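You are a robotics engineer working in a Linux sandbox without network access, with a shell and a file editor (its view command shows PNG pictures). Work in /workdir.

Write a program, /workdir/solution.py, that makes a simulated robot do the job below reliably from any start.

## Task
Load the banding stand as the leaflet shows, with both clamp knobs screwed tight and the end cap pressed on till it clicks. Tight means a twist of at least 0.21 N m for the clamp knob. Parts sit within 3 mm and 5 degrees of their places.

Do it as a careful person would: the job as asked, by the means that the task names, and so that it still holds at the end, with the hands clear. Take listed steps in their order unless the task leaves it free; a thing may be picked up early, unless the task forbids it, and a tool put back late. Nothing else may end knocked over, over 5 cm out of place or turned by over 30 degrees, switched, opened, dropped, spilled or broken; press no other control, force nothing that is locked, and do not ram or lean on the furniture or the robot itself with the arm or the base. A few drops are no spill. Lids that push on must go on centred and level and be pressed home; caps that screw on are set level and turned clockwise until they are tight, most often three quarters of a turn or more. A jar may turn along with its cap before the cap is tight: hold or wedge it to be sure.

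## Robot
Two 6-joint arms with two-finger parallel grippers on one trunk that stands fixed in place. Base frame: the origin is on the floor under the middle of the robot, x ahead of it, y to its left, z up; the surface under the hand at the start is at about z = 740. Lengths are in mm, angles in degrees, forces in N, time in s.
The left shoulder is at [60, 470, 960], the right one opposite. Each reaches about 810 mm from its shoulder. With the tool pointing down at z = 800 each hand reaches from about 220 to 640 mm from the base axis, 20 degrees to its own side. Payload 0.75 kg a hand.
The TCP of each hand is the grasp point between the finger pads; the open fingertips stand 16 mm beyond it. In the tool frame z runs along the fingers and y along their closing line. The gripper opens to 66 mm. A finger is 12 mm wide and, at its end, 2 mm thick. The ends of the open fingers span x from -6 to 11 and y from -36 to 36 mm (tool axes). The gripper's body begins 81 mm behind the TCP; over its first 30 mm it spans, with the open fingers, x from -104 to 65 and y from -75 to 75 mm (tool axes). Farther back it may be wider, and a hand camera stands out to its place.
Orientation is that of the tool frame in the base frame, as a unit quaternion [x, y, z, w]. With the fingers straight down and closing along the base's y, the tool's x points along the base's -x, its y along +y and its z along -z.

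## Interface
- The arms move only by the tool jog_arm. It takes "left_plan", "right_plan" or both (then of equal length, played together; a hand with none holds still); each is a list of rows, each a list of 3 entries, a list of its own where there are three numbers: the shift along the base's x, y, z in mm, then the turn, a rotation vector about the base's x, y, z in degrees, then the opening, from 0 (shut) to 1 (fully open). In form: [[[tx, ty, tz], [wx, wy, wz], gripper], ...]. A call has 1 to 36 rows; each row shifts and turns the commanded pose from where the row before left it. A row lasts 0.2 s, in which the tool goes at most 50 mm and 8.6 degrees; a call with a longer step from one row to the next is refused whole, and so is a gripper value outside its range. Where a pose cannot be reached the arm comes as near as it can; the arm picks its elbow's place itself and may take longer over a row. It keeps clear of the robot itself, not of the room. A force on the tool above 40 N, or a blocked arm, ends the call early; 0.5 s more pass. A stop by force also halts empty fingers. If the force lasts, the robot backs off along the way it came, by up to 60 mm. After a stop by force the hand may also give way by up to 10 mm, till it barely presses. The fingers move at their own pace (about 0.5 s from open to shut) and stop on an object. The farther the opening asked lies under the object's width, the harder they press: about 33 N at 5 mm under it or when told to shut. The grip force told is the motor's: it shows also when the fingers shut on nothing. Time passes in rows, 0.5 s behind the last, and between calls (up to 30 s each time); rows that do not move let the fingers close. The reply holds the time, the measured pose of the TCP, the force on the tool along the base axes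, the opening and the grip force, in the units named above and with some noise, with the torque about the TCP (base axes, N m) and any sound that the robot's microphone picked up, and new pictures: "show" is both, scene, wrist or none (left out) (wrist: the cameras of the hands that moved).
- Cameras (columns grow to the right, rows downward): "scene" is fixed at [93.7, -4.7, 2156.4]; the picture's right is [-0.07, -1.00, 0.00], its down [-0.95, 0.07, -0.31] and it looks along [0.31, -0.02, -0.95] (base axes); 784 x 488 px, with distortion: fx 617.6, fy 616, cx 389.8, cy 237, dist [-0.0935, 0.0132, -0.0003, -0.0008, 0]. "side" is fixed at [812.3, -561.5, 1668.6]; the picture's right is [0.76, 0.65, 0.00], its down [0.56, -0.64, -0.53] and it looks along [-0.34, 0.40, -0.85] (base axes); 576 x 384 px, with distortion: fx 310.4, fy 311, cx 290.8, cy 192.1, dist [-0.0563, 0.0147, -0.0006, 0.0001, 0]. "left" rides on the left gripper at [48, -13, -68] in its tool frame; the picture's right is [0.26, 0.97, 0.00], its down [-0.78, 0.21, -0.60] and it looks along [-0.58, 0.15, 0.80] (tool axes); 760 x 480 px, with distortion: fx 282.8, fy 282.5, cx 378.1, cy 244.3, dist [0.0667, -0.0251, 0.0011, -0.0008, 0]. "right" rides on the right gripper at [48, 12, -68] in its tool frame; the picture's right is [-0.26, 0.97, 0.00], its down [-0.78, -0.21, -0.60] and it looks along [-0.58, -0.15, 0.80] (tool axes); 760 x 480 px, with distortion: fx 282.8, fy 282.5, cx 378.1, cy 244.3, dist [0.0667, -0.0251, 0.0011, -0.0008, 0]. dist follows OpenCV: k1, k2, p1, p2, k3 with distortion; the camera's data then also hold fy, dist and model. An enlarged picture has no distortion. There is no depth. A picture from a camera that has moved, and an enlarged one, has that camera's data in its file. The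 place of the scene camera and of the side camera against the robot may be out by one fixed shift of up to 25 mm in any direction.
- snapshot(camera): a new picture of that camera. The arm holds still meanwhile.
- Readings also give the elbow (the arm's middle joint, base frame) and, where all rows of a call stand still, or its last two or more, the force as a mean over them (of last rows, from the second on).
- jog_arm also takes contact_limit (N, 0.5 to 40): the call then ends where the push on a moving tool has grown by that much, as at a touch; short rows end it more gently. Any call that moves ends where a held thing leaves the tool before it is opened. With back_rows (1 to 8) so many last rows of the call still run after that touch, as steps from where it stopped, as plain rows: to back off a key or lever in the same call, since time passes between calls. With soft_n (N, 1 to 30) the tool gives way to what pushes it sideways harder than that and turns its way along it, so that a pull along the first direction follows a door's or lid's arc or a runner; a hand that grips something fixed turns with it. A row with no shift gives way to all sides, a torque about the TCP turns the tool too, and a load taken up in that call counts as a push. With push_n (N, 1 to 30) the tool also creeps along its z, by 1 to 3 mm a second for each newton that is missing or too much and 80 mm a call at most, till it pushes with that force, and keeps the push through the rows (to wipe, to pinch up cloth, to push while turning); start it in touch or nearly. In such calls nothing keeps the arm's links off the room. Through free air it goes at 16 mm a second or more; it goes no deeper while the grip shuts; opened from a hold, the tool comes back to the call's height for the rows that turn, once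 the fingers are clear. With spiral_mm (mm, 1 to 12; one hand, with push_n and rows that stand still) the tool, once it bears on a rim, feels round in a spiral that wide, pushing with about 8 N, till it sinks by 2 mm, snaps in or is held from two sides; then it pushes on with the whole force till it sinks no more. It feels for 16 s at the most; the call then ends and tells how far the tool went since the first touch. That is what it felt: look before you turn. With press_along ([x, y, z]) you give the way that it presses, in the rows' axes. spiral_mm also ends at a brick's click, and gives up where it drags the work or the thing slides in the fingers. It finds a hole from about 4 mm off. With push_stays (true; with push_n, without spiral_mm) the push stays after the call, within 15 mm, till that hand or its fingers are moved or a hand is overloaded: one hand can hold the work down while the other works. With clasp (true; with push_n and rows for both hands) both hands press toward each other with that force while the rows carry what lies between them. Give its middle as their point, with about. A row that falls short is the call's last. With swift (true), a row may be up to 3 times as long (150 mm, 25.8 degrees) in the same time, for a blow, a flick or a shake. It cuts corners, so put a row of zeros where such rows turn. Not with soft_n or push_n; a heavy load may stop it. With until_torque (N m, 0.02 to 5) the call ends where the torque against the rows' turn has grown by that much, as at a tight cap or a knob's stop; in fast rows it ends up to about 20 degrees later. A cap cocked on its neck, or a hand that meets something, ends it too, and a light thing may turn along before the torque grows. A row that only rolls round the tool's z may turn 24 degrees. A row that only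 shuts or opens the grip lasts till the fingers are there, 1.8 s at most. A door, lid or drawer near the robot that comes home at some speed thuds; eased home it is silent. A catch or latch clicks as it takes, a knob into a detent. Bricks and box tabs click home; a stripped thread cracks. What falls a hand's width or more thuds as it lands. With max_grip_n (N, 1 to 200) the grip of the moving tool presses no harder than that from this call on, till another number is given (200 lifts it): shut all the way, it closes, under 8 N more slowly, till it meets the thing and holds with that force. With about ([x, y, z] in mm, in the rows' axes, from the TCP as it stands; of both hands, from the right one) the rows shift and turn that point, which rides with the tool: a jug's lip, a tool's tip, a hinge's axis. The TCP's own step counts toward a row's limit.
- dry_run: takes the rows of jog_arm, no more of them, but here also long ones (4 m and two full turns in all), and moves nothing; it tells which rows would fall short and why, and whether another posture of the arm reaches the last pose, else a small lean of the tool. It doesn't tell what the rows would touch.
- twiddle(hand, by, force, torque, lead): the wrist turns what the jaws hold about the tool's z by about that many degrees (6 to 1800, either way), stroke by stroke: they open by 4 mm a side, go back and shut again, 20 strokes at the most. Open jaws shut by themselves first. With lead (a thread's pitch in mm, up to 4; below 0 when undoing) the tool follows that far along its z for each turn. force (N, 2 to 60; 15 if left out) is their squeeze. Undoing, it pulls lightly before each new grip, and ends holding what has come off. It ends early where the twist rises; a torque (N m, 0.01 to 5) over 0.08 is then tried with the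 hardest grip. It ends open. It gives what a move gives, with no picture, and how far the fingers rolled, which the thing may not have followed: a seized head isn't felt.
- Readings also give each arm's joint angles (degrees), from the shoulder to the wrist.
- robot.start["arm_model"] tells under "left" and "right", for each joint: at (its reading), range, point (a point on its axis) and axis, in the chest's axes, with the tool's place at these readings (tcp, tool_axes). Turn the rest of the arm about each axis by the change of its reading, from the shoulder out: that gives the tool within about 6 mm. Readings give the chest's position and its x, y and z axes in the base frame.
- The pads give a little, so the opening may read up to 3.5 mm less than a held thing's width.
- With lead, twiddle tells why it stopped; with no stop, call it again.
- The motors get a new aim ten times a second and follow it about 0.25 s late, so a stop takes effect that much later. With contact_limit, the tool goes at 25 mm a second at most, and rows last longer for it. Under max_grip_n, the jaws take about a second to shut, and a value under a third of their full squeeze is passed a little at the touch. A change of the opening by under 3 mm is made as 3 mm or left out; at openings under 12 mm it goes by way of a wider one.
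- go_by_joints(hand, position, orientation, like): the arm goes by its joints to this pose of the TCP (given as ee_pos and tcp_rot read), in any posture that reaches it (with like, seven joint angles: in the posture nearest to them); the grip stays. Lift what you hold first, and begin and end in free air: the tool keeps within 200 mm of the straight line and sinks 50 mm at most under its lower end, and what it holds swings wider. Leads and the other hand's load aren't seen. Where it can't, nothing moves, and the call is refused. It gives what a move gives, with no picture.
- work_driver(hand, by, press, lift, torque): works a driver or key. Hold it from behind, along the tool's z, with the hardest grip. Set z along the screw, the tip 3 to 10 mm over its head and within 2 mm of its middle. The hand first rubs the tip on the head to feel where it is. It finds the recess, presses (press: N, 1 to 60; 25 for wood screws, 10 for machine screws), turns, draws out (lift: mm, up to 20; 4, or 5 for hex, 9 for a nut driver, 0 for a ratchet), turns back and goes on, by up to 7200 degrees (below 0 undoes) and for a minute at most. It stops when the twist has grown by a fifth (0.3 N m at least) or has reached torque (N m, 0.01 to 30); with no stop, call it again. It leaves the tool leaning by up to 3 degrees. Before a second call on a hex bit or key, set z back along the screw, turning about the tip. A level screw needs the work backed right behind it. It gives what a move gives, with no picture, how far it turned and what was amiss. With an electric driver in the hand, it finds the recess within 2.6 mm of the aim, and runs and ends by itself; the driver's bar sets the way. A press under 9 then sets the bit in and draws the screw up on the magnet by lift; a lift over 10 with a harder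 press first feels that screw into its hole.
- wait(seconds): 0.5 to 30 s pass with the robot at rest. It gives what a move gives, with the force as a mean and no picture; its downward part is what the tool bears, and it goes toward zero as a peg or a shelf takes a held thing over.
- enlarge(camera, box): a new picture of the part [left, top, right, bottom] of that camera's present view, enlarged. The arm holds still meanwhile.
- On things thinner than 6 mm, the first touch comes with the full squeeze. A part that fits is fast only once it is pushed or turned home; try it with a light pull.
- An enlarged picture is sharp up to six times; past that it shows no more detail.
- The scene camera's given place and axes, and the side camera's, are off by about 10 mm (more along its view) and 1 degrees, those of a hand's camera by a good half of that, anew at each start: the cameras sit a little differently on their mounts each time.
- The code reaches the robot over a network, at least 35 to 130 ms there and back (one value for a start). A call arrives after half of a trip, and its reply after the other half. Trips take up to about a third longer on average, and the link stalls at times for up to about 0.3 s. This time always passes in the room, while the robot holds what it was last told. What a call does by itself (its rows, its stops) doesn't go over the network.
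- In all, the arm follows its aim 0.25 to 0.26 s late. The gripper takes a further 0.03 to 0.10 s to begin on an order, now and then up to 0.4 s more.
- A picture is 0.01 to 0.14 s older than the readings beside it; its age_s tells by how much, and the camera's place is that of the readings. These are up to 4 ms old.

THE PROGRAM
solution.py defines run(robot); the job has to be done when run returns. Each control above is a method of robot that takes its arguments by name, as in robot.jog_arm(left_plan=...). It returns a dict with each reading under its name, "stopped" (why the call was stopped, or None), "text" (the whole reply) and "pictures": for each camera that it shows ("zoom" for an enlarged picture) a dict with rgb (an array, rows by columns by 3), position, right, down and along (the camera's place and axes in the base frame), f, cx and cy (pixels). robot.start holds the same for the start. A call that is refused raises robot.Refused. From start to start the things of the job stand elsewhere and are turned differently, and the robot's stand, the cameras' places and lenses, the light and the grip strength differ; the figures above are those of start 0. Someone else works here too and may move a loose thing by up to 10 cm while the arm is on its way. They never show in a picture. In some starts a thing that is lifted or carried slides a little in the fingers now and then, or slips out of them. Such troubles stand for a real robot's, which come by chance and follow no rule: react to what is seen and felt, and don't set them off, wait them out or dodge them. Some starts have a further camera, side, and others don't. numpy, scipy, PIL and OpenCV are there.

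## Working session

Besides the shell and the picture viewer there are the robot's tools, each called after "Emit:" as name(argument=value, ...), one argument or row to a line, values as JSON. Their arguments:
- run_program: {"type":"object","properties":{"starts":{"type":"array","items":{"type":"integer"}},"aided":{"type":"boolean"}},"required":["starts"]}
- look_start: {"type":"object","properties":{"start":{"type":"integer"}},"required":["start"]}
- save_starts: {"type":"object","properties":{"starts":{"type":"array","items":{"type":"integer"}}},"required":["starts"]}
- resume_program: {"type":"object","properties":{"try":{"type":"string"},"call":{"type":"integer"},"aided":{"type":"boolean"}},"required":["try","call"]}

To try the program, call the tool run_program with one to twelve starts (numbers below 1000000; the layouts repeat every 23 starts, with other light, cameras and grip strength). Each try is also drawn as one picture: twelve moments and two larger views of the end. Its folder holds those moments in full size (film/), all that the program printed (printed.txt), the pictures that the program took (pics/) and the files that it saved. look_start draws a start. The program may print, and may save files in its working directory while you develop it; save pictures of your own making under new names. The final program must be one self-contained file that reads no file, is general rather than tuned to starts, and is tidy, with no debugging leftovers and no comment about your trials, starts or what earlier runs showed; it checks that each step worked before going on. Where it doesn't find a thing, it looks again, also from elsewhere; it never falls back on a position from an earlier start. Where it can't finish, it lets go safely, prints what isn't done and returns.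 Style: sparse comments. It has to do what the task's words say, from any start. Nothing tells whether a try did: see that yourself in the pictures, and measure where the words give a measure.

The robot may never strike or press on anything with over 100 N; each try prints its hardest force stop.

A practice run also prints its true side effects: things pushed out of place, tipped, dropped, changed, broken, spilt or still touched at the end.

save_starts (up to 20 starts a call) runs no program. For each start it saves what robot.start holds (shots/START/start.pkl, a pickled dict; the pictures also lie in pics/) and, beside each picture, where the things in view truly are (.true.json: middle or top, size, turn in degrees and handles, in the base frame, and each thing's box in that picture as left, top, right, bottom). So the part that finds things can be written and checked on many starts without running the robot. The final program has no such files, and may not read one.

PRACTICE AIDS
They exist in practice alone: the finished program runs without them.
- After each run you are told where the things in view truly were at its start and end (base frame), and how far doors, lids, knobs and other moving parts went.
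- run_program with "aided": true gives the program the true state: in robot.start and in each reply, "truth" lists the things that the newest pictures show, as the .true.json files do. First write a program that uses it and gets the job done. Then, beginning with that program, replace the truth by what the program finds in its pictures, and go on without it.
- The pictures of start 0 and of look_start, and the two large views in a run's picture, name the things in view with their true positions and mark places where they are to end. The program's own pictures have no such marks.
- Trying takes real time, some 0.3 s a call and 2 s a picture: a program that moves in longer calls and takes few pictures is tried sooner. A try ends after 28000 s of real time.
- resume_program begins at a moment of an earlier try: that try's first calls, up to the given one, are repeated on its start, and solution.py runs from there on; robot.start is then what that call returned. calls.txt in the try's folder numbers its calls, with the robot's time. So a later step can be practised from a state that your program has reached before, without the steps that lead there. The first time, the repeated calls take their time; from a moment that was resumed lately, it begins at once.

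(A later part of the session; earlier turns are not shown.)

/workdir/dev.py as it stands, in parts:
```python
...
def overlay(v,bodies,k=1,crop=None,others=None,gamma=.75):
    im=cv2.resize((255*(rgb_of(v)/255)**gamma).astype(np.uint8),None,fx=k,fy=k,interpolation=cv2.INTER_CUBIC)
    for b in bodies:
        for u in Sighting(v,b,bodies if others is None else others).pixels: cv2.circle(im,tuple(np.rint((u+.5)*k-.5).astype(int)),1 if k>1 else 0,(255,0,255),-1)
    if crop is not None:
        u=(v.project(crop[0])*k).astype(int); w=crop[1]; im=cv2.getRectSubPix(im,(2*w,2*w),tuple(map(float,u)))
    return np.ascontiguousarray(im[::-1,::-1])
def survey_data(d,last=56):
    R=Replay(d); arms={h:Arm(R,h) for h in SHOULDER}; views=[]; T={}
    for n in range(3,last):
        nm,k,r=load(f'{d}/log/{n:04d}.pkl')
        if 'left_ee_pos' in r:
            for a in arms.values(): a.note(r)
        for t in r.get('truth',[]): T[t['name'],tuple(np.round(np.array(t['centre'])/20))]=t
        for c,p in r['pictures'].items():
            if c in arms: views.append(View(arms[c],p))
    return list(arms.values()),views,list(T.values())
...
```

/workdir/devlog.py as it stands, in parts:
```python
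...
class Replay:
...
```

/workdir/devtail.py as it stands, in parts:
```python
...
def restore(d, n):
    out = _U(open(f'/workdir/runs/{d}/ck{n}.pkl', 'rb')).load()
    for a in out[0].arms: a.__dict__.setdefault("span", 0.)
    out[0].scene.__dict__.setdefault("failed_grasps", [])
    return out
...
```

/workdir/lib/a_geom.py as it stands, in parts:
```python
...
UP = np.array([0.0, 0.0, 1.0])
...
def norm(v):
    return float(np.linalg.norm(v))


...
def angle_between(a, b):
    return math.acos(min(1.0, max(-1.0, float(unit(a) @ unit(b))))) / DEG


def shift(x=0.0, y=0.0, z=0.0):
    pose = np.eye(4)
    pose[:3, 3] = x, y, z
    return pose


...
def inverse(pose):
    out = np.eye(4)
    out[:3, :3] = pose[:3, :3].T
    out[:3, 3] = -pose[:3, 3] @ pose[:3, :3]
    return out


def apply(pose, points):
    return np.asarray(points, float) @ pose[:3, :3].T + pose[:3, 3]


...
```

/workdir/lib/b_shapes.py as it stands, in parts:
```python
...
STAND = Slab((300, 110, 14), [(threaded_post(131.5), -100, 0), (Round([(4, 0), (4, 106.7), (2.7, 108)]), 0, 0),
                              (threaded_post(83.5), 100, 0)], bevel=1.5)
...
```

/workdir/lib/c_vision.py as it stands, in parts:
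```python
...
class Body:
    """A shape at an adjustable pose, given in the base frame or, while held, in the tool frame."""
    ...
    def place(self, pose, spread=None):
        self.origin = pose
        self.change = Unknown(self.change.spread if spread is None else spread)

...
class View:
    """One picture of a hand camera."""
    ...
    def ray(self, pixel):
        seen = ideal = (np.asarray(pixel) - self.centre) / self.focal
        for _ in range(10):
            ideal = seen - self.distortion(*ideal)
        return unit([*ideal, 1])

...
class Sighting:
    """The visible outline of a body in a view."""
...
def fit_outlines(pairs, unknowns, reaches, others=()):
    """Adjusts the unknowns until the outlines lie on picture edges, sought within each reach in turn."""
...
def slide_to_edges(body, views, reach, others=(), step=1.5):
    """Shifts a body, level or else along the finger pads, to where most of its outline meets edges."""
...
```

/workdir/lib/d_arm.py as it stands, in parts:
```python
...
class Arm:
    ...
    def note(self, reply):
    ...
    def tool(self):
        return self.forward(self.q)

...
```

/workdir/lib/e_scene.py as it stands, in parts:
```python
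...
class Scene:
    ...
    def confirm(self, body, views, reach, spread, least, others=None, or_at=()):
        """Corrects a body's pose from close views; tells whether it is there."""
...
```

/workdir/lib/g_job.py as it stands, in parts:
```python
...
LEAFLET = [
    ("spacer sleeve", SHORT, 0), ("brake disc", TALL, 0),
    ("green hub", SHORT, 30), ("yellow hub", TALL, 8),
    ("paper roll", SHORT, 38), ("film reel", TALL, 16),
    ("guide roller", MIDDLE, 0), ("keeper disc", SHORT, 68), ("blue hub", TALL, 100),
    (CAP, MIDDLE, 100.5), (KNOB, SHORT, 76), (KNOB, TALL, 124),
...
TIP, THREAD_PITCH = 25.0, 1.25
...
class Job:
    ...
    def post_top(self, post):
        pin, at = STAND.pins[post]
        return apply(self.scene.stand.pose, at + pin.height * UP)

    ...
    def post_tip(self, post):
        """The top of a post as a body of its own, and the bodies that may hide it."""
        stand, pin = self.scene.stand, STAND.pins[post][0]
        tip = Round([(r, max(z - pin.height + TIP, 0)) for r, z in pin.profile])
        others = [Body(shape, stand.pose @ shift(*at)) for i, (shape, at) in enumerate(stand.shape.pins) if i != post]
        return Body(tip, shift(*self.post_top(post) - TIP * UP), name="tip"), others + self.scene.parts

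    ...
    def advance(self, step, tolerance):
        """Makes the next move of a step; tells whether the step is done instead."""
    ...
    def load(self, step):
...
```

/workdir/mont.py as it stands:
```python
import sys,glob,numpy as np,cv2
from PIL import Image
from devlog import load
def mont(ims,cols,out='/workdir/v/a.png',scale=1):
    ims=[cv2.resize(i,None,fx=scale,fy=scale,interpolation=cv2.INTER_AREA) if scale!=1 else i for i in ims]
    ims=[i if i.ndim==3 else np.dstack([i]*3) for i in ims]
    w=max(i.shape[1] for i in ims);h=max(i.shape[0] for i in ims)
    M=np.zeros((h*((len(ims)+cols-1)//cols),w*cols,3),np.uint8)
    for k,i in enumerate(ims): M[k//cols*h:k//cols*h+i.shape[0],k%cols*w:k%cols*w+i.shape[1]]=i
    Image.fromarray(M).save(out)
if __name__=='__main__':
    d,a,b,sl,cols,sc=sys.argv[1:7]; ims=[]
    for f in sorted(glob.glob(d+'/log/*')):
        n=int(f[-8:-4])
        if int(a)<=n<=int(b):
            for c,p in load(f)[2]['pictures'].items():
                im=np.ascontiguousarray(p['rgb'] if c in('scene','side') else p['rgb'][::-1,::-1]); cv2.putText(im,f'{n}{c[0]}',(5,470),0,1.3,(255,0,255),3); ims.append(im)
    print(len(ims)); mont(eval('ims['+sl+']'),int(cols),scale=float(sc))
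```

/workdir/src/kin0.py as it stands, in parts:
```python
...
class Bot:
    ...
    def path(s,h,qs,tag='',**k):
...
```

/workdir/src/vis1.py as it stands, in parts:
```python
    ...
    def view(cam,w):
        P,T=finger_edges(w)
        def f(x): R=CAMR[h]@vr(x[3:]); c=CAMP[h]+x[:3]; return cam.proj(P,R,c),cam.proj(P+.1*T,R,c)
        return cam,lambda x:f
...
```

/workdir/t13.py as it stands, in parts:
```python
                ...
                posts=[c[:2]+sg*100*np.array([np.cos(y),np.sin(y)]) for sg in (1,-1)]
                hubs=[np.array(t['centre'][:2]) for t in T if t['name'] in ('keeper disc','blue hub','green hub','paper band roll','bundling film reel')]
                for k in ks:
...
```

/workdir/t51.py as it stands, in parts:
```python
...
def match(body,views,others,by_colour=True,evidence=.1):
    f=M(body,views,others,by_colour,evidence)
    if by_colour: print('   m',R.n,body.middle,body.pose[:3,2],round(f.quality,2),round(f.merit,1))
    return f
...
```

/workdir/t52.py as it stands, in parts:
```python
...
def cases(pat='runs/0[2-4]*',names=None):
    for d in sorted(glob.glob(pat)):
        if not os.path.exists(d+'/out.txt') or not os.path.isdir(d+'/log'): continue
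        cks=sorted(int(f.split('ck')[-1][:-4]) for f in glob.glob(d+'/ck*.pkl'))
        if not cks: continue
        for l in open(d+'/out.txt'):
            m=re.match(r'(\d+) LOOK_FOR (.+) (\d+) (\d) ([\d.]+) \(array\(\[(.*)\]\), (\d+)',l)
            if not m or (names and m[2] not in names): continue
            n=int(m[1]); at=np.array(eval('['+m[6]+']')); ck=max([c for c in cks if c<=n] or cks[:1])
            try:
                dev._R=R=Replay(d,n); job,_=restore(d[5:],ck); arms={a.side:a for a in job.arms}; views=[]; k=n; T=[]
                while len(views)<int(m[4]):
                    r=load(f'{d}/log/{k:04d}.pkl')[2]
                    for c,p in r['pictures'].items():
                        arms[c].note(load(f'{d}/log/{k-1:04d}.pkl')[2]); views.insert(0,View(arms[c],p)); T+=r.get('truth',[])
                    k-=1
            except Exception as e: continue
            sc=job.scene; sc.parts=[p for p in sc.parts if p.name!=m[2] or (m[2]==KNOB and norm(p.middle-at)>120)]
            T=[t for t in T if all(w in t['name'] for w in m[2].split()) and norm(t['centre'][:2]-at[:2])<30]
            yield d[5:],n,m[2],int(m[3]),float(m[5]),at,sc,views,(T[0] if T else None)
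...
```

```bash
cd /workdir && cat > t55.py <<'EOF'
import sys,pickle,numpy as np,re
d,a,b=sys.argv[1],int(sys.argv[2]),int(sys.argv[3])
L={}
for l in open(f'runs/{d}/out.txt'):
    n,_,r=l.partition(' ')
    if n.isdigit() and not r.startswith(('confirm  ','viewp','entered')): L.setdefault(int(n),[]).append(re.sub(' +',' ',r.strip())[:44])
for k in range(a,b+1):
    nm,kw,r=pickle.load(open(f'runs/{d}/log/{k:04d}.pkl','rb'))
    if nm!='jog_arm': continue
    s='left' if 'left_plan' in kw else 'right'; p=np.array(r[s+'_ee_pos'])
    T=[t for t in r.get('truth',[]) if 'knob' in t['name'] and np.linalg.norm(t['centre']-p)<60]
    print(k,len(kw[s+'_plan']),p,r[s+'_contact_force'],r[s+'_width'],r[s+'_finger_force'],[((t['centre']-p).round().tolist(),t['centre'][2],t['yaw'],t['tilt']) for t in T],L.get(k,[''])[0])
EOF
python t55.py 050_start6005 399 431; echo; python t55.py 035_start2337 330 346; echo;  python t55.py 036_start2404 518 531
```

```text
399 1 [ 645.6 -282.1  768.5] [-4.4, -1.6, 2.5] 29.1 32.8 [([-4.0, 4.0, -12.0], 756.0, 116.0, 0)] width 29.1 31.4
400 5 [ 645.3 -281.8  799.2] [3.9, 1.9, -1.9] 29.1 32.7 [([-4.0, 4.0, -13.0], 786.0, 116.0, 0)] 
402 7 [552.9 -74.1 898.7] [0.3, -0.7, -2.4] 29.1 32.2 [([-3.0, 1.0, -15.0], 884.0, 157.0, 0)] 
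405 7 [562.7 -71.8 862.6] [-0.7, -1.4, 0.6] 29.1 33.2 [([-4.0, 1.0, -15.0], 848.0, 156.0, 1)] home 0 [ 1.1 -2. -0.3]
406 5 [563.1 -70.2 863.8] [1.0, 0.4, 1.7] 29.1 33.0 [([-3.0, 1.0, -15.0], 849.0, 156.0, 1)] home 1 [ 1.5 -0.3 0.8]
407 5 [561.  -70.7 861. ] [0.1, 1.3, -0.4] 30.0 34.8 [([0.0, 5.0, -15.0], 846.0, 175.0, 1)] home 2 [-0.7 -0.8 -1.9]
408 5 [562.4 -70.9 862.4] [-1.3, -0.6, 0.3] 30.5 33.3 [([-0.0, 5.0, -15.0], 847.0, 176.0, 1)] home 3 [ 0.8 -1. -0.6]
409 5 [562.3 -70.3 862.8] [0.2, 0.6, 1.4] 30.5 32.7 [([-0.0, 4.0, -15.0], 848.0, 176.0, 1)] home 4 [ 0.8 -0.4 -0.2]
410 2 [562.5 -69.9 859.9] [-2.6, -2.0, 4.7] 30.5 33.2 [([-0.0, 5.0, -15.0], 845.0, 176.0, 1)] lower 0.0 [0.2 0.4 3. ] [-2.6 -2. 4.7] 30.5
412 2 [562.2 -69.8 864.2] [1.0, 0.9, -3.0] 30.5 33.3 [([-0.0, 5.0, -15.0], 849.0, 177.0, 1)] pull 0.7147574666465744 [ 1. 0.9 -3. ]
413 2 [562.2 -69.3 869.9] [3.8, 3.9, -2.5] 30.5 33.3 [([-0.0, 4.0, -15.0], 855.0, 177.0, 1)] pull 0.04028526629826956 [ 3.8 3.9 -2.5]
414 3 [561.5 -69.2 880.1] [1.7, 1.4, -1.9] 30.5 32.9 [([0.0, 4.0, -15.0], 865.0, 177.0, 1)] pull -0.15136548434588804 [ 1.7 1.4 -1.9]
415 3 [551.3 -77.1 898.9] [6.5, 4.9, -0.8] 30.5 32.9 [([-0.0, 4.0, -15.0], 884.0, 176.0, 0)] 
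418 6 [559.7 -75.4 861.7] [-1.0, -1.7, 0.1] 30.5 32.7 [([0.0, 4.0, -15.0], 847.0, 176.0, 1)] home 0 [ 1.7 -2. -1.1]
419 5 [559.7 -74.8 863.2] [-0.8, -0.2, 2.0] 30.5 33.0 [([0.0, 5.0, -15.0], 848.0, 176.0, 1)] home 1 [ 1.6 -1.5 0.3]
420 5 [559.5 -73.4 863.6] [1.2, 0.8, 2.2] 30.5 33.2 [([-0.0, 4.0, -15.0], 849.0, 176.0, 1)] home 2 [ 1.6 -0. 0.8]
421 5 [557.5 -74.1 862. ] [-2.4, -1.3, -0.6] 30.5 33.2 [([-0.0, 5.0, -15.0], 847.0, 176.0, 1)] home 3 [-0.5 -0.6 -0.8]
422 2 [557.1 -73.9 860. ] [-0.8, -0.6, 2.5] 29.4 32.8 [([6.0, 11.0, -15.0], 845.0, 144.0, 1)] lower 0.0 [-0.4 0.2 3.2] [-0.8 -0.6 2.5] 29.
424 2 [556.9 -73.7 864.6] [1.4, 1.9, -2.5] 29.4 33.2 [([5.0, 11.0, -15.0], 850.0, 144.0, 1)] pull 0.41828093465687743 [ 1.4 1.9 -2.5]
425 2 [556.4 -73.7 869.3] [0.8, 1.6, -1.5] 29.4 32.6 [([6.0, 11.0, -15.0], 854.0, 144.0, 1)] pull 0.734268103610475 [ 0.8 1.6 -1.5]
426 3 [557.3 -73.4 880.4] [0.4, 0.7, -2.2] 29.4 33.5 [([6.0, 10.0, -14.0], 866.0, 145.0, 1)] pull -0.3677049691650609 [ 0.4 0.7 -2.2]
427 10 [540.8 -72.8 900.9] [3.0, 2.3, -1.4] 29.1 33.0 [([10.0, 5.0, -12.0], 889.0, 104.0, 1)] 
430 7 [547.2 -73.6 861.4] [1.6, 1.3, 1.0] 29.1 32.7 [([10.0, 6.0, -12.0], 849.0, 104.0, 0)] home 0 [-0.6 -0. 0.3]
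431 3 [547.  -74.4 854.8] [1.9, 0.6, 1.4] 0.0 23.8 [] STOP stopped in row 3 (right hand): the held

330 1 [ 444.  -408.4  769.1] [1.4, 0.5, 0.9] 30.8 22.0 [([-4.0, 6.0, -13.0], 756.0, -69.0, 1)] width 30.8 31.4
331 5 [ 443.3 -408.8  799.7] [-0.4, -0.6, -3.9] 30.8 22.1 [([-4.0, 6.0, -13.0], 787.0, -69.0, 0)] 
333 13 [ 559.6 -170.6  897.3] [-5.5, -2.6, -1.2] 30.8 22.0 [([-4.0, 1.0, -11.0], 886.0, 1.0, 1)] 
336 7 [ 565.8 -166.1  861. ] [1.3, 0.8, 0.9] 30.8 22.2 [([-4.0, 1.0, -11.0], 850.0, 1.0, 1)] home 0 [0.7 0.9 1.3]
337 5 [ 567.3 -167.5  860.6] [0.7, -0.2, 0.9] 30.8 22.2 [([-3.0, 0.0, -12.0], 849.0, 1.0, 0)] home 1 [ 2.1 -0.6 0.9]
338 5 [ 565.6 -166.3  861.4] [1.2, 1.1, 0.7] 29.3 21.8 [([-5.0, 0.0, -11.0], 850.0, 9.0, 1)] home 2 [0.4 0.6 1.7]
339 3 [ 566.2 -167.9  855.6] [-1.3, -1.3, 4.2] 28.9 22.2 [([2.0, 6.0, -11.0], 845.0, 16.0, 3)] lower 0.0 [ 0.6 -1.6 1.9] [-1.3 -1.3 4.2] 28
341 2 [ 565.3 -168.1  858. ] [0.6, 0.4, -1.9] 28.9 21.8 [([3.0, 5.0, -10.0], 848.0, 16.0, 3)] pull 2.6239565834187033 [ 0.6 0.4 -1.9]
342 2 [ 565.6 -167.8  862.9] [0.3, 0.6, -2.3] 28.9 22.0 [([2.0, 6.0, -10.0], 853.0, 16.0, 3)] pull 2.7176134095999487 [ 0.3 0.6 -2.3]
343 4 [ 566.1 -167.4  873.1] [-0.4, 0.7, -2.9] 28.9 21.8 [([2.0, 5.0, -10.0], 863.0, 16.0, 3)] pull 2.5061832887865876 [-0.4 0.7 -2.9]
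344 2 [ 556.7 -173.9  895.4] [0.9, 0.4, -2.4] 28.9 22.0 [([2.0, 5.0, -10.0], 885.0, 16.0, 1)] 

518 1 [505.2 304.  769.8] [-1.8, 1.3, 1.1] 31.0 26.9 [([-0.0, -11.0, -14.0], 756.0, -151.0, 0)] width 31.0 31.4
519 5 [504.6 304.5 799.1] [3.8, -2.3, -2.5] 31.0 26.9 [([0.0, -10.0, -13.0], 786.0, -151.0, 0)] 
521 20 [571.5  13.  941.1] [-5.1, 4.9, -0.1] 31.0 26.8 [([-2.0, -9.0, -10.0], 931.0, 139.0, 0)] 
524 7 [579.7   6.9 906.5] [0.4, -0.4, 0.2] 31.0 27.0 [([-3.0, -9.0, -10.0], 896.0, 139.0, 0)] home 0 [-1. -0.6 0.1]
525 6 [581.5   7.5 906.2] [0.9, -1.0, 0.8] 31.0 27.0 [([-2.0, -10.0, -10.0], 896.0, 139.0, 0)] home 1 [ 0.9 0.1 -0.2]
526 6 [580.2   7.5 905.9] [1.2, -0.5, 1.3] 31.0 26.6 [([-3.0, -8.0, -10.0], 896.0, 139.0, 0)] home 2 [-0.4 0.1 -0.5]
527 2 [579.8   6.8 903.4] [0.6, -1.3, 5.3] 28.8 26.9 [([1.0, -13.0, -10.0], 893.0, 120.0, 1)] lower 0.0 [-0.5 -0.8 3. ] [ 0.6 -1.3 5.3] 28
529 2 [580.    7.1 908.1] [-0.5, 0.1, -2.6] 28.8 27.5 [([1.0, -12.0, -10.0], 898.0, 120.0, 1)] pull 0.2848214357064762 [-0.5 0.1 -2.6]
530 2 [579.6   7.5 911.6] [0.5, -1.2, -3.1] 28.8 26.7 [([1.0, -12.0, -10.0], 902.0, 120.0, 1)] pull 1.800968219598758 [ 0.5 -1.2 -3.1]
531 3 [580.3   6.7 922. ] [2.7, -2.3, -1.4] 28.8 27.0 [([2.0, -12.0, -10.0], 912.0, 120.0, 1)] pull 1.37415862169928 [ 2.7 -2.3 -1.4]
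```

```bash
cd /workdir && sl(){ awk -v a=$2 -v b=$3 '$1>=a && $1<=b' runs/$1/out.txt | grep -v " home \|confirm tip\|viewpoint" | sed 's/  */ /g' | cut -c1-110; }; sl 050_start6010 590 690 | grep -v "confirm 0\|pull\|entered"; echo; sl 050_start5010 620 665 | grep -v "pull\|entered"; echo; sl 050_start6002 180 195
```

```text
590 confirm clamp knob 0.9 [ 0.1 0.1 -0.3] 0.6 [100, 96]
592 confirm clamp knob 0.9 [0.2 0.1 0.1] 0.3 [100, 96]
596 lower 0.0 [ 0.6 -0.5 1.2] [-0.2 -0.3 2. ] 29.3
597 confirm clamp knob 0.85 [ 0.1 -0.1 -0.1] 0.1 [100, 96]
597 knob_offset [ 0.7 -0.3 -1.7] [-0.2 -0.3 2. ]
598 turned [ 0. 0.1 -44.9] [-6.3 5.7 0.5]
603 confirm clamp knob 0.93 [0. 0. 0.] 0.0 [100, 96]
608 lower 0.0 [ 0.5 -0.2 0.5] [ 1.2 -1.5 2.1] 29.1
609 confirm clamp knob 0.85 [-0. -0. 0.] 0.1 [100, 95]
609 knob_offset [ 1. -0.6 -2.5] [ 1.2 -1.5 2.1]
610 turned [ 0.3 -0.1 -44.9] [-3.6 2.2 1.4]
615 confirm clamp knob 0.92 [-0. 0. 0.1] 0.1 [100, 96]
619 lower 0.0 [ 0.6 -0.5 0.2] [ 0.9 -1.2 1.6] 29.1
619 entry [ 1.1 -0.1 -2.8]
620 confirm clamp knob 0.86 [ 0.1 -0. -0.2] 0.0 [100, 97]
620 knob_offset [ 0.9 -0. -2.7] [ 0.9 -1.2 1.6]
621 turned [ 0.3 -0.1 -45. ] [-4.7 5.2 1.2]
626 confirm clamp knob 0.9 [-0.1 0. 0.2] 0.1 [100, 96]
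635 lower 0.0 [-0.3 -1. 0.4] [ 0.4 -0.5 1.6] 29.1
635 entry [-0.9 -0.9 -2.6]
636 confirm clamp knob 0.89 [ 0.1 -0. -0.1] 0.1 [100, 95]
636 knob_offset [-1. -0.8 -2.6] [ 0.4 -0.5 1.6]
637 turned [ 0.2 -0. -45.1] [-5.4 5.3 1.4]
642 confirm clamp knob 0.91 [-0. 0. 0.1] 0.1 [100, 96]
645 lower 0.0 [0.2 0.2 0.5] [ 0.9 -1. 1.4] 29.0
645 entry [ 0. -0. -2.5]
646 confirm clamp knob 0.87 [ 0.1 -0. -0.1] 0.1 [100, 96]
646 knob_offset [-0.1 0. -2.5] [ 0.9 -1. 1.4]
647 turned [ -0.3 -0. -44.9] [-6.9 5.4 1.1]
652 confirm clamp knob 0.9 [0.1 0.1 0. ] 0.1 [100, 96]
657 lower 0.0 [ 0.5 -0.5 0.4] [0.6 0.4 1.9] 28.8
657 entry [ 0.7 -0.3 -2.6]
658 confirm clamp knob 0.87 [ 0.1 -0. -0.1] 0.1 [100, 96]
658 knob_offset [ 0.6 -0.3 -2.6] [0.6 0.4 1.9]
659 turned [ -0.1 0.1 -45.2] [-6.1 5. 0.6]
664 confirm clamp knob 0.9 [0. 0. 0.] 0.0 [100, 96]
667 lower 0.0 [ 0.5 -0.2 0.7] [ 1. -0.6 3.5] 28.7
667 entry [ 0.7 -0.7 -2.3]
669 confirm clamp knob 0.84 [-0. -0. 0.] 0.1 [100, 96]
669 knob_offset [ 0.5 -1.5 -2.4] [ 5.3 -7.2 0.3]
670 turned [ 0.1 0.3 -44.8] [-6.1 5. 0.8]
677 confirm clamp knob 0.11 [ 1.9 1.9 -6.2] 0.6 [36, 79, 100, 90]
677 TROUBLE the clamp knob is not where it was let go
677 ==== CHECKPOINT clamp knob t None cpu 94
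684 LOOK_ON_POST 3 0.79 (array([-6.9, 2.1, 3.3]), 31)
684 seated [-6.9 2.1 3.3] 31.1
690 confirm clamp knob 0.79 [-0. -0.3 0.2] 0.0 [100, 96, 13, 15]
690 seated [-9.3 9.1 3. ] 31.1
690 plan clamp knob left 8.2 [294. 68. 747.5] tilt 31 (2.1, 41, [-49, 42, 67, 10, 31, -18]) (0.1, 10, [-58, 37

620 width 30.0 31.4
622 confirm clamp knob 0.87 [-0.1 0.1 -0.5] 0.3 [100, 96]
624 confirm clamp knob 0.89 [ 2.6 -0.1 -1.3] 1.3 [100, 96]
626 lower 0.0 [ 1.7 -0.1 2.6] [-2.2 5.2 4.7] 28.8
627 lower 2 [ 1.7 -0.1 1.6] [ 0.5 -1.5 6. ] 28.8
630 ==== CHECKPOINT clamp knob t 1038.4 cpu 101
630 plan clamp knob right 4.2 direct tilt 0 (0.2, 25, [57, 42, 90, 21, 26, -40]) (1.9, 25, [33, 45, 53, -6, 57
633 confirm clamp knob 0.9 [-1.1 -0.7 0.2] 0.0 [100, 96, 51, 51]
635 confirm clamp knob 0.79 [-0.2 -0. 0.5] 0.0 [100, 96, 44, 45]
636 close_in [0. 0.1 0.1] [-2.3 -3.3 1.4]
637 width 30.2 31.4
639 confirm clamp knob 0.77 [-0. -0.2 -0.4] 0.6 [100, 96]
641 confirm clamp knob 0.73 [ 0.1 -0. -0.1] 0.2 [100, 96]
641 confirm 0.68 [ 0.7 0.3 -0.1] 0.0 [100, 96]
647 lower 0.0 [1.2 1.3 4.7] [0.4 1. 5.5] 28.8
648 confirm clamp knob 0.79 [0.8 0.2 1.4] 1.2 [100, 98]
648 knob_offset [1.7 1.4 0.1] [0.4 1. 5.5]
649 turned [ -0.1 -0.2 -30.1] [-6.3 -5.4 1.7]
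655 confirm 0.68 [ 1.7 -8.8 -0. ] 0.0 [8, 100]
655 confirm clamp knob 0.18 [-2.9 3.8 0.1] 0.1 [68, 100, 76, 41]
655 TROUBLE the clamp knob is not where it was let go
655 ==== CHECKPOINT clamp knob t None cpu 104
661 LOOK_ON_POST 3 0.58 (array([-0.4, 12.8, 3.4]), 31)
661 seated [-0.4 12.8 3.4] 31.0
661 seated [-0.4 12.8 3.4] 31.0
661 plan clamp knob right 9.9 direct tilt 31 (5.1, 22, [34, 51, 42, -10, 67, -18]) (2.8, 43, [36, 37, 77, -35,
663 confirm clamp knob 0.75 [ 0.1 0.4 -0.1] 0.7 [100, 97, 38, 73]
665 confirm clamp knob 0.77 [-0.1 0.5 -0.1] 0.9 [100, 97, 35, 56]

181 lower 0.0 [ 0.2 0.9 15.1] [-14.7 -13.5 16. ] 34.5
183 lower 0.0 [-0.4 0.5 9.2] [-8.7 -6.8 10. ] 34.5
188 confirm 0.62 [-0.4 -1.2 0.5] 0.0 [80, 100]
188 confirm yellow hub 0.04 [0. 0.1 0.3] 0.0 [100, 57, 0, 0]
188 TROUBLE the yellow hub is not where it was let go
188 ==== CHECKPOINT yellow hub t None cpu 45
195 LOOK_ON_POST 3 0.77 (array([-0.5, 1.3, -0.3]), 0)
195 seated [-0.5 1.3 -0.3] 0.2
195 ==== CHECKPOINT paper roll t None cpu 47
195 plan paper roll right 3.3 direct tilt 13 (0.6, 12, [-6, 46, 78, -15, 57, 92]) (0.7, 25, [33, 36, 89, -10, 
```

```bash
cd /workdir && sed -i "s/,L.get(k,\[''\])\[0\])/,[(t['centre'],t['yaw'],t['tilt']) for t in r.get('truth',[]) if 'stand' in t['name']],L.get(k,[''])[0][:12])/" t55.py && python t55.py 050_start5010 645 657 | sed 's/\.0,/,/g;s/\.0]/]/g'; echo; python t55.py 050_start6010 666 677 | sed 's/\.0,/,/g;s/\.0]/]/g'; cat > t56.py <<'EOF'
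import glob,re,numpy as np
rows=[]
V=lambda s:[np.array(x.split(),float) for x in re.findall(r'\[(.*?)\]',s)]
for f in sorted(glob.glob('runs/03[5-9]*/out.txt')+glob.glob('runs/0[45]*/out.txt')):
    L=open(f).read().splitlines()
    for i,l in enumerate(L):
        if 'knob_offset' in l:
            lo=next(m for m in L[i::-1] if ' lower ' in m); nx=L[i+1:i+7]
            pulls=[float(m.split()[2]) for m in nx if ' pull ' in m]; tu=[V(m)[0][2] for m in nx if 'turned' in m]
            if pulls: rows.append((V(lo)[0][2],V(lo)[1][2],np.hypot(*V(l)[0][:2]),V(l)[0][2],-tu[0] if tu else 0,len(pulls),pulls[-1],f[5:-8]+':'+l.split()[0]))
A=np.array([r[:7] for r in rows]); ok=A[:,6]>3.5; print(len(A),ok.mean())
for name,c,e in (('short',0,[-9,.8,1.3,1.8,2.5,3.5,4.5,99]),('force',1,[-9,2,3,4,6,8,99]),('off',2,[0,.7,1.4,2,3,99]),('turn',4,[-1,1,35,50,80,120,999])):
    print(name,[(a,f'{ok[m].sum()}/{m.sum()}') for a,b in zip(e,e[1:]) for m in [(A[:,c]>=a)&(A[:,c]<b)]])
print([(n,np.percentile(A[ok&(A[:,5]==n),6],[0,10,50,100]).round(1),(ok&(A[:,5]==n)).sum()) for n in (1,2,3) if (ok&(A[:,5]==n)).any()])
print([(r[7],r[5],round(r[6],1)) for r in rows if r[6]>3.5 and (r[5]>1)])
EOF
python t56.py
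```

```text
645 5 [ 609.4 -138.8  909.2] [-3.1, -2.3, 0.5] 28.8 27.4 [([-2, -1, -17], 892, -49, 0)] [([508, -147, 813], -176, 0)] home 2 [ 0.2
646 5 [ 609.6 -138.7  913.1] [0.8, 0.9, 1.9] 28.8 28.5 [([-2, -1, -17], 896, -50, 2)] [([509, -152, 813], -178, 0)] home 3 [ 0.4
647 3 [ 610.8 -137.5  910.8] [0.4, 1, 5.5] 28.8 28.2 [([-2, -0, -18], 893, -49, 2)] [([509, -152, 813], -178, 0)] lower 0.0 [1
649 8 [ 609.8 -140.5  908. ] [-6.3, -5.4, 1.7] 28.8 28.1 [([-2, -0, -15], 893, -80, 1)] [([509, -152, 813], -178, 0)] turned [ -0.
650 2 [ 609.6 -140.8  909.1] [-0.9, -0.5, -1.1] 28.8 28.6 [([-2, -1, -15], 894, -79, 1)] [([509, -152, 813], -178, 0)] pull 3.85601
651 1 [ 609.8 -140.6  908.6] [8.7, 5.8, -0.7] 28.8 28.4 [([-2, -0, -16], 893, -79, 1)] [([509, -152, 813], -178, 0)] 
652 1 [ 610.2 -140.8  908.4] [4.5, 5.2, 0.7] 28.8 27.6 [([-2, -1, -15], 893, -79, 1)] [([509, -152, 813], -178, 0)] 
653 1 [ 610.  -140.   907.5] [6, 4.9, -0.8] 45.6 0.0 [([-1, 5, -20], 888, -73, 30)] [([509, -152, 813], -178, 0)] 
654 8 [ 584.4 -134.7  989.6] [0, 0.2, -1.5] 45.6 0.0 [] [([509, -152, 813], -178, 0)] 
656 4 [ 563.1 -129.7  976.9] [6.3, 4.9, 0.7] 65.6 0.0 [] [([509, -152, 813], -178, 0)] 

666 7 [509.4 -31.9 917.4] [0.9, -1.2, 0.6] 28.7 32.6 [([8, 11, -17], 900, 24, 1)] [([532, -124, 813], -84, 0)] home 0 [ 0.3
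667 3 [509.7 -32.3 910.4] [1, -0.6, 3.5] 28.7 32.7 [([7, 11, -17], 893, 24, 1)] [([532, -124, 813], -84, 0)] lower 0.0 [ 
668 10 [509.4 -33.1 910.4] [5.3, -7.2, 0.3] 28.7 33.2 [([8, 11, -17], 893, 24, 1)] [([532, -124, 813], -84, 0)] 
670 11 [512.  -25.6 901.2] [-6.1, 5, 0.8] 28.7 32.7 [([4, 6, -8], 893, -20, 1)] [([532, -124, 813], -84, 0)] turned [ 0.1
671 2 [512.  -26.8 908.1] [-2.9, 2.1, -2.1] 28.7 33.5 [([4, 6, -8], 900, -20, 1)] [([532, -124, 813], -84, 0)] pull -1.9361
672 1 [510.5 -25.8 907.3] [3.3, -2.6, -2.4] 28.7 32.5 [([4, 6, -8], 899, -20, 1)] [([532, -124, 813], -84, 0)] pull 3.75232
673 1 [511.9 -25.5 902.3] [7.5, -6.8, 0.5] 28.7 33.5 [([4, 6, -8], 894, -20, 1)] [([532, -124, 813], -84, 0)] 
674 1 [511.7 -24.9 902.7] [-4, 2.7, -0.6] 28.7 32.9 [([4, 6, -9], 894, -20, 1)] [([532, -124, 813], -84, 0)] 
675 1 [512.9 -25.6 907.8] [-4.6, 4.4, -1] 45.6 0.0 [([-1, 11, -20], 888, -15, 31)] [([532, -124, 813], -84, 0)] 
676 7 [510.9  13.  975.4] [8.3, -5.7, 0] 45.6 0.0 [] [([532, -124, 813], -84, 0)] 
87 0.7931034482758621
short [(-9, '1/10'), (0.8, '7/9'), (1.3, '12/12'), (1.8, '35/37'), (2.5, '11/16'), (3.5, '2/2'), (4.5, '1/1')]
force [(-9, '0/9'), (2, '6/10'), (3, '6/7'), (4, '21/25'), (6, '7/7'), (8, '29/29')]
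off [(0, '47/49'), (0.7, '19/27'), (1.4, '1/2'), (2, '1/3'), (3, '1/6')]
turn [(-1, '0/5'), (1, '15/22'), (35, '18/24'), (50, '11/11'), (80, '8/8'), (120, '17/17')]
[(1, array([3.6, 4.6, 4.8, 5.2]), np.int64(68)), (2, array([3.8, 3.8, 3.8, 3.8]), np.int64(1))]
[('050_start6010:669', 2, 3.8)]
```

```bash
cd /workdir && cat > t57.py <<'EOF'
import glob,re,numpy as np,pickle,os
from scipy.spatial.transform import Rotation as Ro
np.set_printoptions(precision=2,suppress=True,linewidth=200)
rows=[];names=[];pf=[]
V=lambda s:[np.array(x.split(),float) for x in re.findall(r'\[(.*?)\]',s)]
for f in sorted(glob.glob('runs/02[3-9]*/out.txt')+glob.glob('runs/0[345]*/out.txt')):
    L=open(f).read().splitlines(); d=f[:-8]
    if not os.path.isdir(d+'/log'): continue
    for i,l in enumerate(L):
        if 'knob_offset' in l:
            n=int(l.split()[0]); lo=next(m for m in L[i::-1] if ' lower ' in m); nx=L[i+1:i+7]
            pulls=[m for m in nx if ' pull ' in m]
            nm,kw,r=pickle.load(open(f'{d}/log/{n-1:04d}.pkl','rb')); s='left' if 'left_plan' in kw else 'right'
            p=np.array(r[s+'_ee_pos']); T=r.get('truth',[])
            K=[t for t in T if 'knob' in t['name'] and np.linalg.norm(t['centre']-p)<60]; S=[t for t in T if 'stand' in t['name']]
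            if not(K and S and pulls): continue
            k=np.array(K[0]['centre']); on=[t['centre'][:2] for t in T if t is not K[0] and np.linalg.norm((t['centre']-k)[:2])<12]
            if not on: continue
            M=Ro.from_quat(r[s+'_tcp_rot']).as_matrix(); sight=M@np.array([-48,13 if s=='left' else -12,85.]); a=sight[:2]/np.linalg.norm(sight[:2])
            true=k[:2]-np.mean(on,0); e=true-V(l)[0][:2]
            rows.append((e@a,a[0]*e[1]-a[1]*e[0],V(l)[0][2],V(lo)[0][2],np.degrees(np.arccos(-M[2,2])),k[2]-(893 if k[2]>870 else 845),np.linalg.norm(true),float(pulls[-1].split()[2]),V(pulls[-1])[0][2])); names.append(f'{d[5:]}:{n}')
A=np.array(rows); print(len(A)); print('along sd',A[:,0].mean(),A[:,0].std(),'across',A[:,1].mean(),A[:,1].std()); print('true z',np.unique(A[:,5],return_counts=True))
ok=A[:,7]>3.5
print('true off',[(a,f'{ok[m].sum()}/{m.sum()}') for a in np.arange(0,6,.5) for m in [(A[:,6]>=a)&(A[:,6]<a+.5)]])
z=A[:,2]-np.maximum(A[:,5],0)
for lo,hi in ((0,15),(15,28),(28,60)):
    m=(A[:,4]>=lo)&(A[:,4]<hi); c=np.polyfit(z[m],A[m,0],1); print(lo,hi,m.sum(),'z',z[m].mean().round(2),z[m].std().round(2),'fit',c,'sd',A[m,0].std().round(2),(A[m,0]-np.polyval(c,z[m])).std().round(2))
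for n,r in zip(names,A):
    if abs(r[0])>2: print(n,r)
print(np.sort(A[ok,7])[:14], np.percentile(A[ok,8],[0,50,90,100]), np.sort(A[~ok,7])[-5:])
EOF
python t57.py
```

```text
88
along sd -0.8468602784929025 1.8981476869589962 across 0.3520058406354335 1.3668624180608422
true z (array([-1.,  0.,  1.]), array([66, 20,  2]))
true off [(np.float64(0.0), '25/25'), (np.float64(0.5), '40/40'), (np.float64(1.0), '7/8'), (np.float64(1.5), '0/0'), (np.float64(2.0), '0/0'), (np.float64(2.5), '0/1'), (np.float64(3.0), '0/1'), (np.float64(3.5), '1/1'), (np.float64(4.0), '0/1'), (np.float64(4.5), '1/2'), (np.float64(5.0), '0/1'), (np.float64(5.5), '0/0')]
0 15 14 z -1.14 0.69 fit [ 0.  -0.4] sd 0.55 0.55
15 28 40 z -0.94 0.59 fit [0.33 0.05] sd 0.66 0.64
28 60 34 z -1.4 0.92 fit [2.62 1.95] sd 2.73 1.29
041_start38:357 [-9.01 -2.09 -2.9   2.8  56.65  1.    1.27 -2.42 -2.3 ]
050_start6010:597 [-5.49  3.71 -1.7   1.2  39.81  1.    6.09  1.29 -2.7 ]
050_start6010:609 [-5.89  3.83 -2.5   0.5  39.72  0.    6.09 -0.18 -1.4 ]
050_start6010:620 [-6.86  3.7  -2.7   0.2  39.86  0.    7.39 -1.35 -2.6 ]
050_start6010:636 [-6.85  3.45 -2.6   0.4  39.73  0.    7.62 -2.75 -2.2 ]
050_start6010:646 [-6.86  3.71 -2.5   0.5  39.69  0.    7.85 -6.59 -1.2 ]
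050_start6010:658 [-4.14 -0.13 -2.6   0.4  39.91  0.    3.47 -1.38 -1.9 ]
050_start6010:669 [-6.06  1.27 -2.4   0.7  39.93  0.    4.85  3.75 -2.4 ]
[3.63 3.75 3.86 4.22 4.42 4.45 4.47 4.55 4.55 4.56 4.57 4.6  4.6  4.6 ] [-18.2  -8.2  -3.6   2.5] [-0.15 -0.13  1.29  1.37  2.51]
```

```bash
cd /workdir && awk '$1>=575 && $1<=670' runs/050_start6010/out.txt | grep "confirm  \|confirm tip\|viewpoint\|plan" | sed 's/  */ /g' | cut -c1-130; awk '$1>=248 && $1<=275' runs/050_start6010/out.txt | grep "confirm  \|confirm tip\|viewpoint\|plan" | sed 's/  */ /g' | cut -c1-130; cat > t58.py <<'EOF'
import dev,sys
from dev import *
d,n,last=sys.argv[1],int(sys.argv[2]),int(sys.argv[3])
dev._R=R=Replay('runs/'+d,n); dev._LOG=open('/dev/null','w')
dev.checkpoint=lambda *a:None
job,_=restore(d,n); ims=[]
F=Job.aim_at_post
def aim(s,arm,post,view):
    st=s.scene.stand; top=s.post_top(post); ray=top-view.pose[:3,3]; print(R.n,'ray',ray,'top',top,'share',Sighting(view,st,s.scene.parts).share)
    for dz in (2,1,0,-1,-2,-3,-4):
      out=[]
      for sz in (.4,2):
        b=Body(st.shape,shift(*ray*dz/ray[2])@st.pose,(1.5*sz/.4,1.5*sz/.4,sz,.02,.02,.5)); slide_to_edges(b,[view],8,s.scene.parts,.75)
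        fit_outlines([(view,b)],[b.change],[1.2,.8,.5,.4],s.scene.parts); m=match(b,[view],s.scene.parts,False)
        out+=[round(m.quality,2),apply(b.pose@inverse(st.pose),top)-top]
      print('  ',dz,*out)
    t=F(s,arm,post,view); print('  ->',t-top); ims.append(overlay(view,[st],others=s.scene.parts))
    if R.n>=last: raise End
    return t
Job.aim_at_post=aim
try: job.load(LEAFLET[len(job.scene.loaded)])
except End as e: print(e)
mont(ims,2)
EOF
ls runs/050_start6010/ck5*; python t58.py 050_start6010 582 593
```

```text
575 confirm 0.72 [ 0.3 -0.1 -0.1] 0.0 [100, 97]
581 confirm 0.71 [0. 4.5 0.1] 0.0 [53, 100]
581 plan clamp knob left 5.7 direct tilt 0 (1.4, 37, [-40, 50, 78, 43, 61, -115]) (2.3, 37, [-49, 48, 54, 7, 42, -13])
590 viewpoint [0. 0. 0.] 1.28
592 confirm 0.33 [-2.3 7.6 -0.1] 0.0 [70, 100]
593 confirm tip 0.24 [-0.3 0.1 -0.1] 0.0 [100, 96]
601 viewpoint [0. 0. 0.] 1.28
603 confirm 0.32 [-0. 0. -0.1] 0.0 [100, 97]
604 confirm tip 0.21 [-1.5 -1.5 -0.1] 0.0 [100, 100]
613 viewpoint [0. 0. 0.] 1.28
615 confirm 0.33 [-0.1 0.2 -0.1] 0.0 [100, 100]
616 confirm tip 0.22 [-0.5 0.5 -0.3] 0.0 [100, 97]
624 viewpoint [0. 0. 0.] 1.28
626 confirm 0.34 [ 0. 0.1 -0.1] 0.0 [100, 96]
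627 confirm tip 0.22 [-0.2 0.5 -0.2] 0.0 [100, 90]
640 viewpoint [0. 0. 0.] 1.28
642 confirm 0.33 [ 0. 0. -0.1] 0.0 [100, 95]
643 confirm tip 0.24 [-0.3 0.3 -0.2] 0.0 [100, 77]
650 viewpoint [0. 0. 0.] 1.28
652 confirm 0.35 [ 0.4 -2. -0.1] 0.0 [99, 100]
653 confirm tip 0.67 [ 0.6 -2.2 0.3] 0.0 [32, 100]
662 viewpoint [0. 0. 0.] 1.28
664 confirm 0.36 [-0.2 -0.1 -0.1] 0.0 [100, 96]
665 confirm tip 0.37 [-1.2 -1.3 0. ] 0.0 [58, 100]
255 viewpoint [-19. 94.1 0. ] 0.91
257 confirm 0.44 [-2.3 7.3 -0.1] 0.0 [67, 100]
258 confirm tip 0.35 [-0.1 -1.4 -0.1] 0.0 [94, 100]
272 confirm 0.45 [-1. -0.1 -0.1] 0.0 [100, 97]
runs/050_start6010/ck57.pkl
runs/050_start6010/ck575.pkl
runs/050_start6010/ck581.pklTraceback (most recent call last):
  File "/workdir/t58.py", line 6, in <module>
    job,_=restore(d,n); ims=[]
          ~~~~~~~^^^^^
  File "<string>", line 23, in restore
FileNotFoundError: [Errno 2] No such file or directory: '/workdir/runs/050_start6010/ck582.pkl'
```

```bash
cd /workdir && python t58.py 050_start6010 581 593; awk '$1>=80 && $1<=925' runs/050_start6010/out.txt | grep "confirm  " | awk '{printf "%s:%s ", $1,$3}'; echo; grep "confirm  " runs/049_start6010/out.txt | awk '{printf "%s:%s ", $1,$3}'
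```

```text
592 ray [ 79.6  -47.16 -86.2 ] top [519.29 -25.73 887.25] share 0.6615384615384615
   2 0.26 [-3.39  8.49  1.99] 0.33 [-1.93  6.76 -0.18]
   1 0.3 [-2.69  8.18  0.95] 0.36 [-1.6   6.38 -1.12]
   0 0.33 [-2.52  7.55 -0.11] 0.4 [-1.28  5.64 -1.86]
   -1 0.36 [-1.7   4.69 -1.16] 0.53 [ 0.74  2.27 -4.1 ]
   -2 0.48 [-0.02  1.79 -2.51] 0.62 [ 0.91  1.37 -4.04]
   -3 0.58 [ 0.41  1.58 -3.32] 0.63 [ 1.05  1.34 -4.21]
   -4 0.62 [ 0.97  1.39 -4.06] 0.64 [ 1.37  1.29 -4.6 ]
  -> [-2.52  7.55 -0.11]

84:0.66 94:0.65 107:0.6 118:0.52 133:0.65 140:0.6 168:0.62 180:0.67 186:0.69 196:0.62 211:0.62 217:0.65 227:0.76 240:0.75 246:0.68 257:0.44 272:0.45 279:0.6 306:0.61 322:0.65 328:0.65 338:0.49 346:0.63 352:0.66 363:0.41 373:0.5 380:0.66 390:0.66 400:0.67 406:0.71 408:0.67 417:0.67 427:0.67 439:0.73 442:0.63 451:0.61 460:0.63 469:0.62 502:0.62 552:0.62 575:0.72 581:0.71 592:0.33 603:0.32 615:0.33 626:0.34 642:0.33 652:0.35 664:0.36 677:0.45 690:0.73 717:0.77 732:0.74 734:0.76 741:0.73 748:0.76 756:0.79 763:0.79 771:0.79 778:0.78 785:0.79 792:0.77 799:0.78 806:0.76 813:0.77 820:0.76 827:0.72 834:0.76 841:0.76 849:0.74 856:0.75 867:0.77 885:0.75 904:0.76 923:0.74 
67:0.71 79:0.67 91:0.68 105:0.73 153:0.64 164:0.72 174:0.65 190:0.67 200:0.77 210:0.73 221:0.57 235:0.62 262:0.69 286:0.68 295:0.58 306:0.57 316:0.6 327:0.7 338:0.7 340:0.67 350:0.65 360:0.69 372:0.76 375:0.65 384:0.66 393:0.65 403:0.67 418:0.67 467:0.66 489:0.75 500:0.7 511:0.73 514:0.82 521:0.83 529:0.84 536:0.81 543:0.8 552:0.82 560:0.82 568:0.82 575:0.82 583:0.81 590:0.8 597:0.83 604:0.83 611:0.8 618:0.81 625:0.79 632:0.81 639:0.81 657:0.82 675:0.8 693:0.8 712:0.65 
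```

View /workdir/v/a.png

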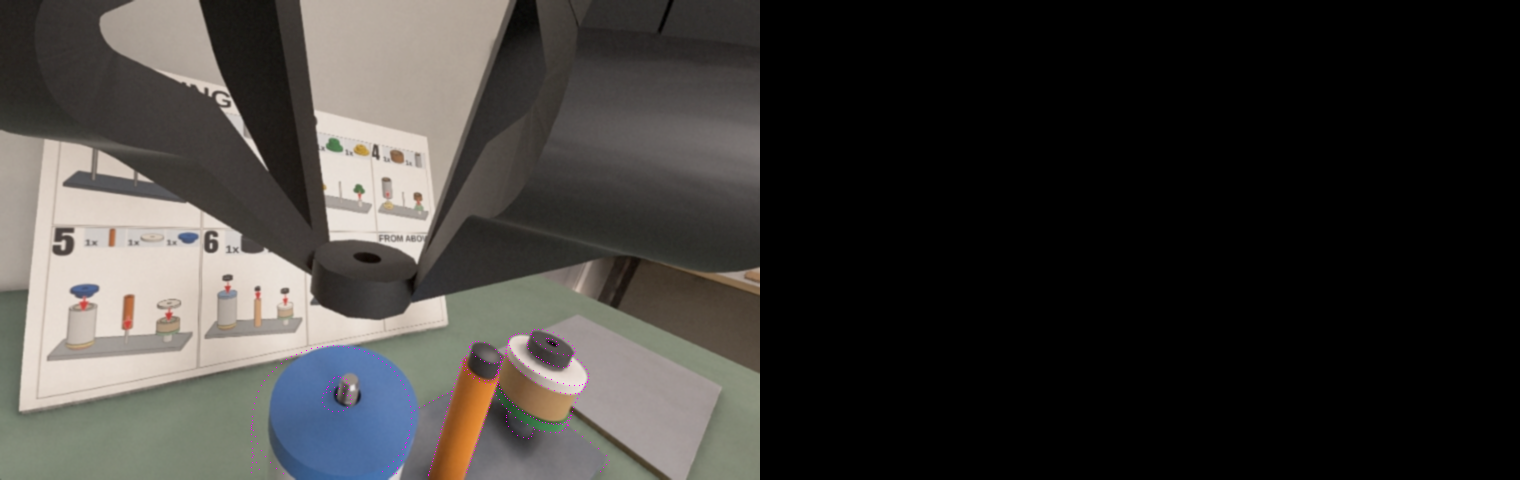

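```bash
cd /workdir && cat > t59.py <<'EOF'
import dev,sys,re,io,contextlib
from dev import *
dev._LOG=open('/dev/null','w'); dev.checkpoint=lambda *a:None
F=Job.aim_at_post; rows=[]
VAR={'old':(.4,1.5,()),'a':(.4,1.5,(-4,-2,2,4)),'b':(1.2,2.5,(-3,3)),'c':(2,4,(-3,3)),'d':(.7,2,(-3.5,3.5))}
def aim(s,arm,post,view):
    sc=s.scene; st=sc.stand; p0=st.pose; R=dev._R; n=R.n; res={}
    share=Sighting(view,st,sc.parts).share
    zoom=View(arm,load(f'{R.d}/log/{n+1:04d}.pkl')[2]['pictures']['zoom'])
    for k,(sz,sx,dzs) in VAR.items():
        st.place(p0); t0=time.process_time()
        sure=share>.12 and sc.confirm(st,[view],8,(sx,sx,sz,.02,.02,.5),.28,or_at=[shift(z=dz)@p0 for dz in dzs]); t0=time.process_time()-t0
        q=match(st,[view],sc.parts,False).quality; tip,others=s.post_tip(post)
        sc.confirm(tip,[zoom],1.5 if sure else 6,(0.7,0.7,0.4,.01,.01,.01) if sure else (2,2,.3,.01,.01,.01),.4,others)
        res[k]=(tip.middle+TIP/2*UP,q,t0)
    # truth at the last homing
    hs=[]
    for l in LINES:
        m=int(l.split()[0])
        if m>n+1:
            if ' home ' in l: hs.append(m)
            else: break
    true=None
    if hs:
        r=pickle.load(open(f'{R.d}/log/{hs[0]:04d}.pkl','rb'))[2]; a=copy.copy(arm); a.note(r); T=r.get('truth',[])
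        mid=apply(a.tool,arm.held.middle); S=[t for t in T if 'stand' in t['name']]
        K=[t for t in T if all(w in t['name'] for w in arm.held.name.split()) and norm(t['centre']-mid)<40]
        if S and K and POSTS is not None and norm(np.subtract(S[0]['centre'],POSTS[0]))<.1:
            k=np.array(K[0]['centre']); on=[c[:2] for c in POSTS[1] if norm((c-k)[:2])<15]
            if on: true=mid+np.array([*np.mean(on,0),754+STAND.pins[post][0].height])-k
    rows.append((R.d[5:],n,arm.held.name,share,angle_between(arm.tool[:3,2],-UP),true,res))
    raise End
Job.aim_at_post=aim
for d in [d for d in sorted(glob.glob('runs/03[5-9]*')+glob.glob('runs/0[45]*')) if os.path.exists(d+'/out.txt') and os.path.isdir(d+'/log')][int(sys.argv[1])::2]:
    LINES=[l for l in open(d+'/out.txt') if l.split() and l.split()[0].isdigit()]
    POSTS=None
    for f in sorted(glob.glob(d+'/log/*'))[::-1][:40]:
        T=pickle.load(open(f,'rb'))[2].get('truth',[]); S=[t for t in T if 'stand' in t['name']]
        if S and (POSTS is None or len(T)>len(POSTS[1])+2): POSTS=S[0]['centre'],[np.array(t['centre']) for t in T if not any(w in t['name'] for w in ('board','reel','band roll'))]
    cks=sorted(int(f.split('ck')[-1][:-4]) for f in glob.glob(d+'/ck*.pkl'))
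    for ck in sorted({max([c for c in cks if c<int(l.split()[0])],default=0) for l in LINES if 'confirm tip' in l}-{0}):
        try:
            dev._R=Replay(d,ck); job,_=restore(d[5:],ck)
            with contextlib.redirect_stdout(io.StringIO()): job.advance(LEAFLET[len(job.scene.loaded)],2.5)
        except (End,Exception) as e: pass
    pickle.dump(rows,open(f'/tmp/aim{sys.argv[1]}.pkl','wb'))
print(len(rows))
EOF
(python t59.py 0 > /tmp/a.txt 2>&1 &) ; timeout 570 python t59.py 1; cat /tmp/a.txt
```

```text
(no output)
```

```bash
cd /workdir && (timeout 1500 python t59.py 1 > /tmp/b.txt 2>&1 &) ; sleep 5; cat > t60.py <<'EOF'
import pickle,numpy as np
np.set_printoptions(precision=1,suppress=True,linewidth=200)
R=sum((pickle.load(open(f'/tmp/aim{i}.pkl','rb')) for i in (0,1)),[]); print(len(R),R[-1][0])
T=[r for r in R if r[5] is not None]; print(len(T))
for k in R[0][6]:
    e=np.array([r[6][k][0]-r[5] for r in T]); n=np.hypot(e[:,0],e[:,1]); q=np.array([r[6][k][1] for r in R if r[3]>.12])
    print(k,'xy',np.percentile(n,[50,90,97,99,100]).round(2).tolist(),'z',e[:,2].mean().round(2),e[:,2].std().round(2),np.abs(e[:,2]).max().round(1),'q',np.percentile(q,[0,2,10,50]).round(2).tolist(),'t',np.mean([r[6][k][2] for r in R]).round(2))
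for r in R:
    P=np.array([v[0] for v in r[6].values()])
    if np.ptp(P,axis=0)[:2].max()>1.5: print(r[0],r[1],r[2],round(r[3],2),round(r[4]),'T' if r[5] is not None else '-',*[f"{v[0]-(r[5] if r[5] is not None else P[0])}{v[1]:.2f}".replace('  ',' ') for v in r[6].values()])
EOF
sleep 560; cat /tmp/a.txt /tmp/b.txt
```

```text
214
```

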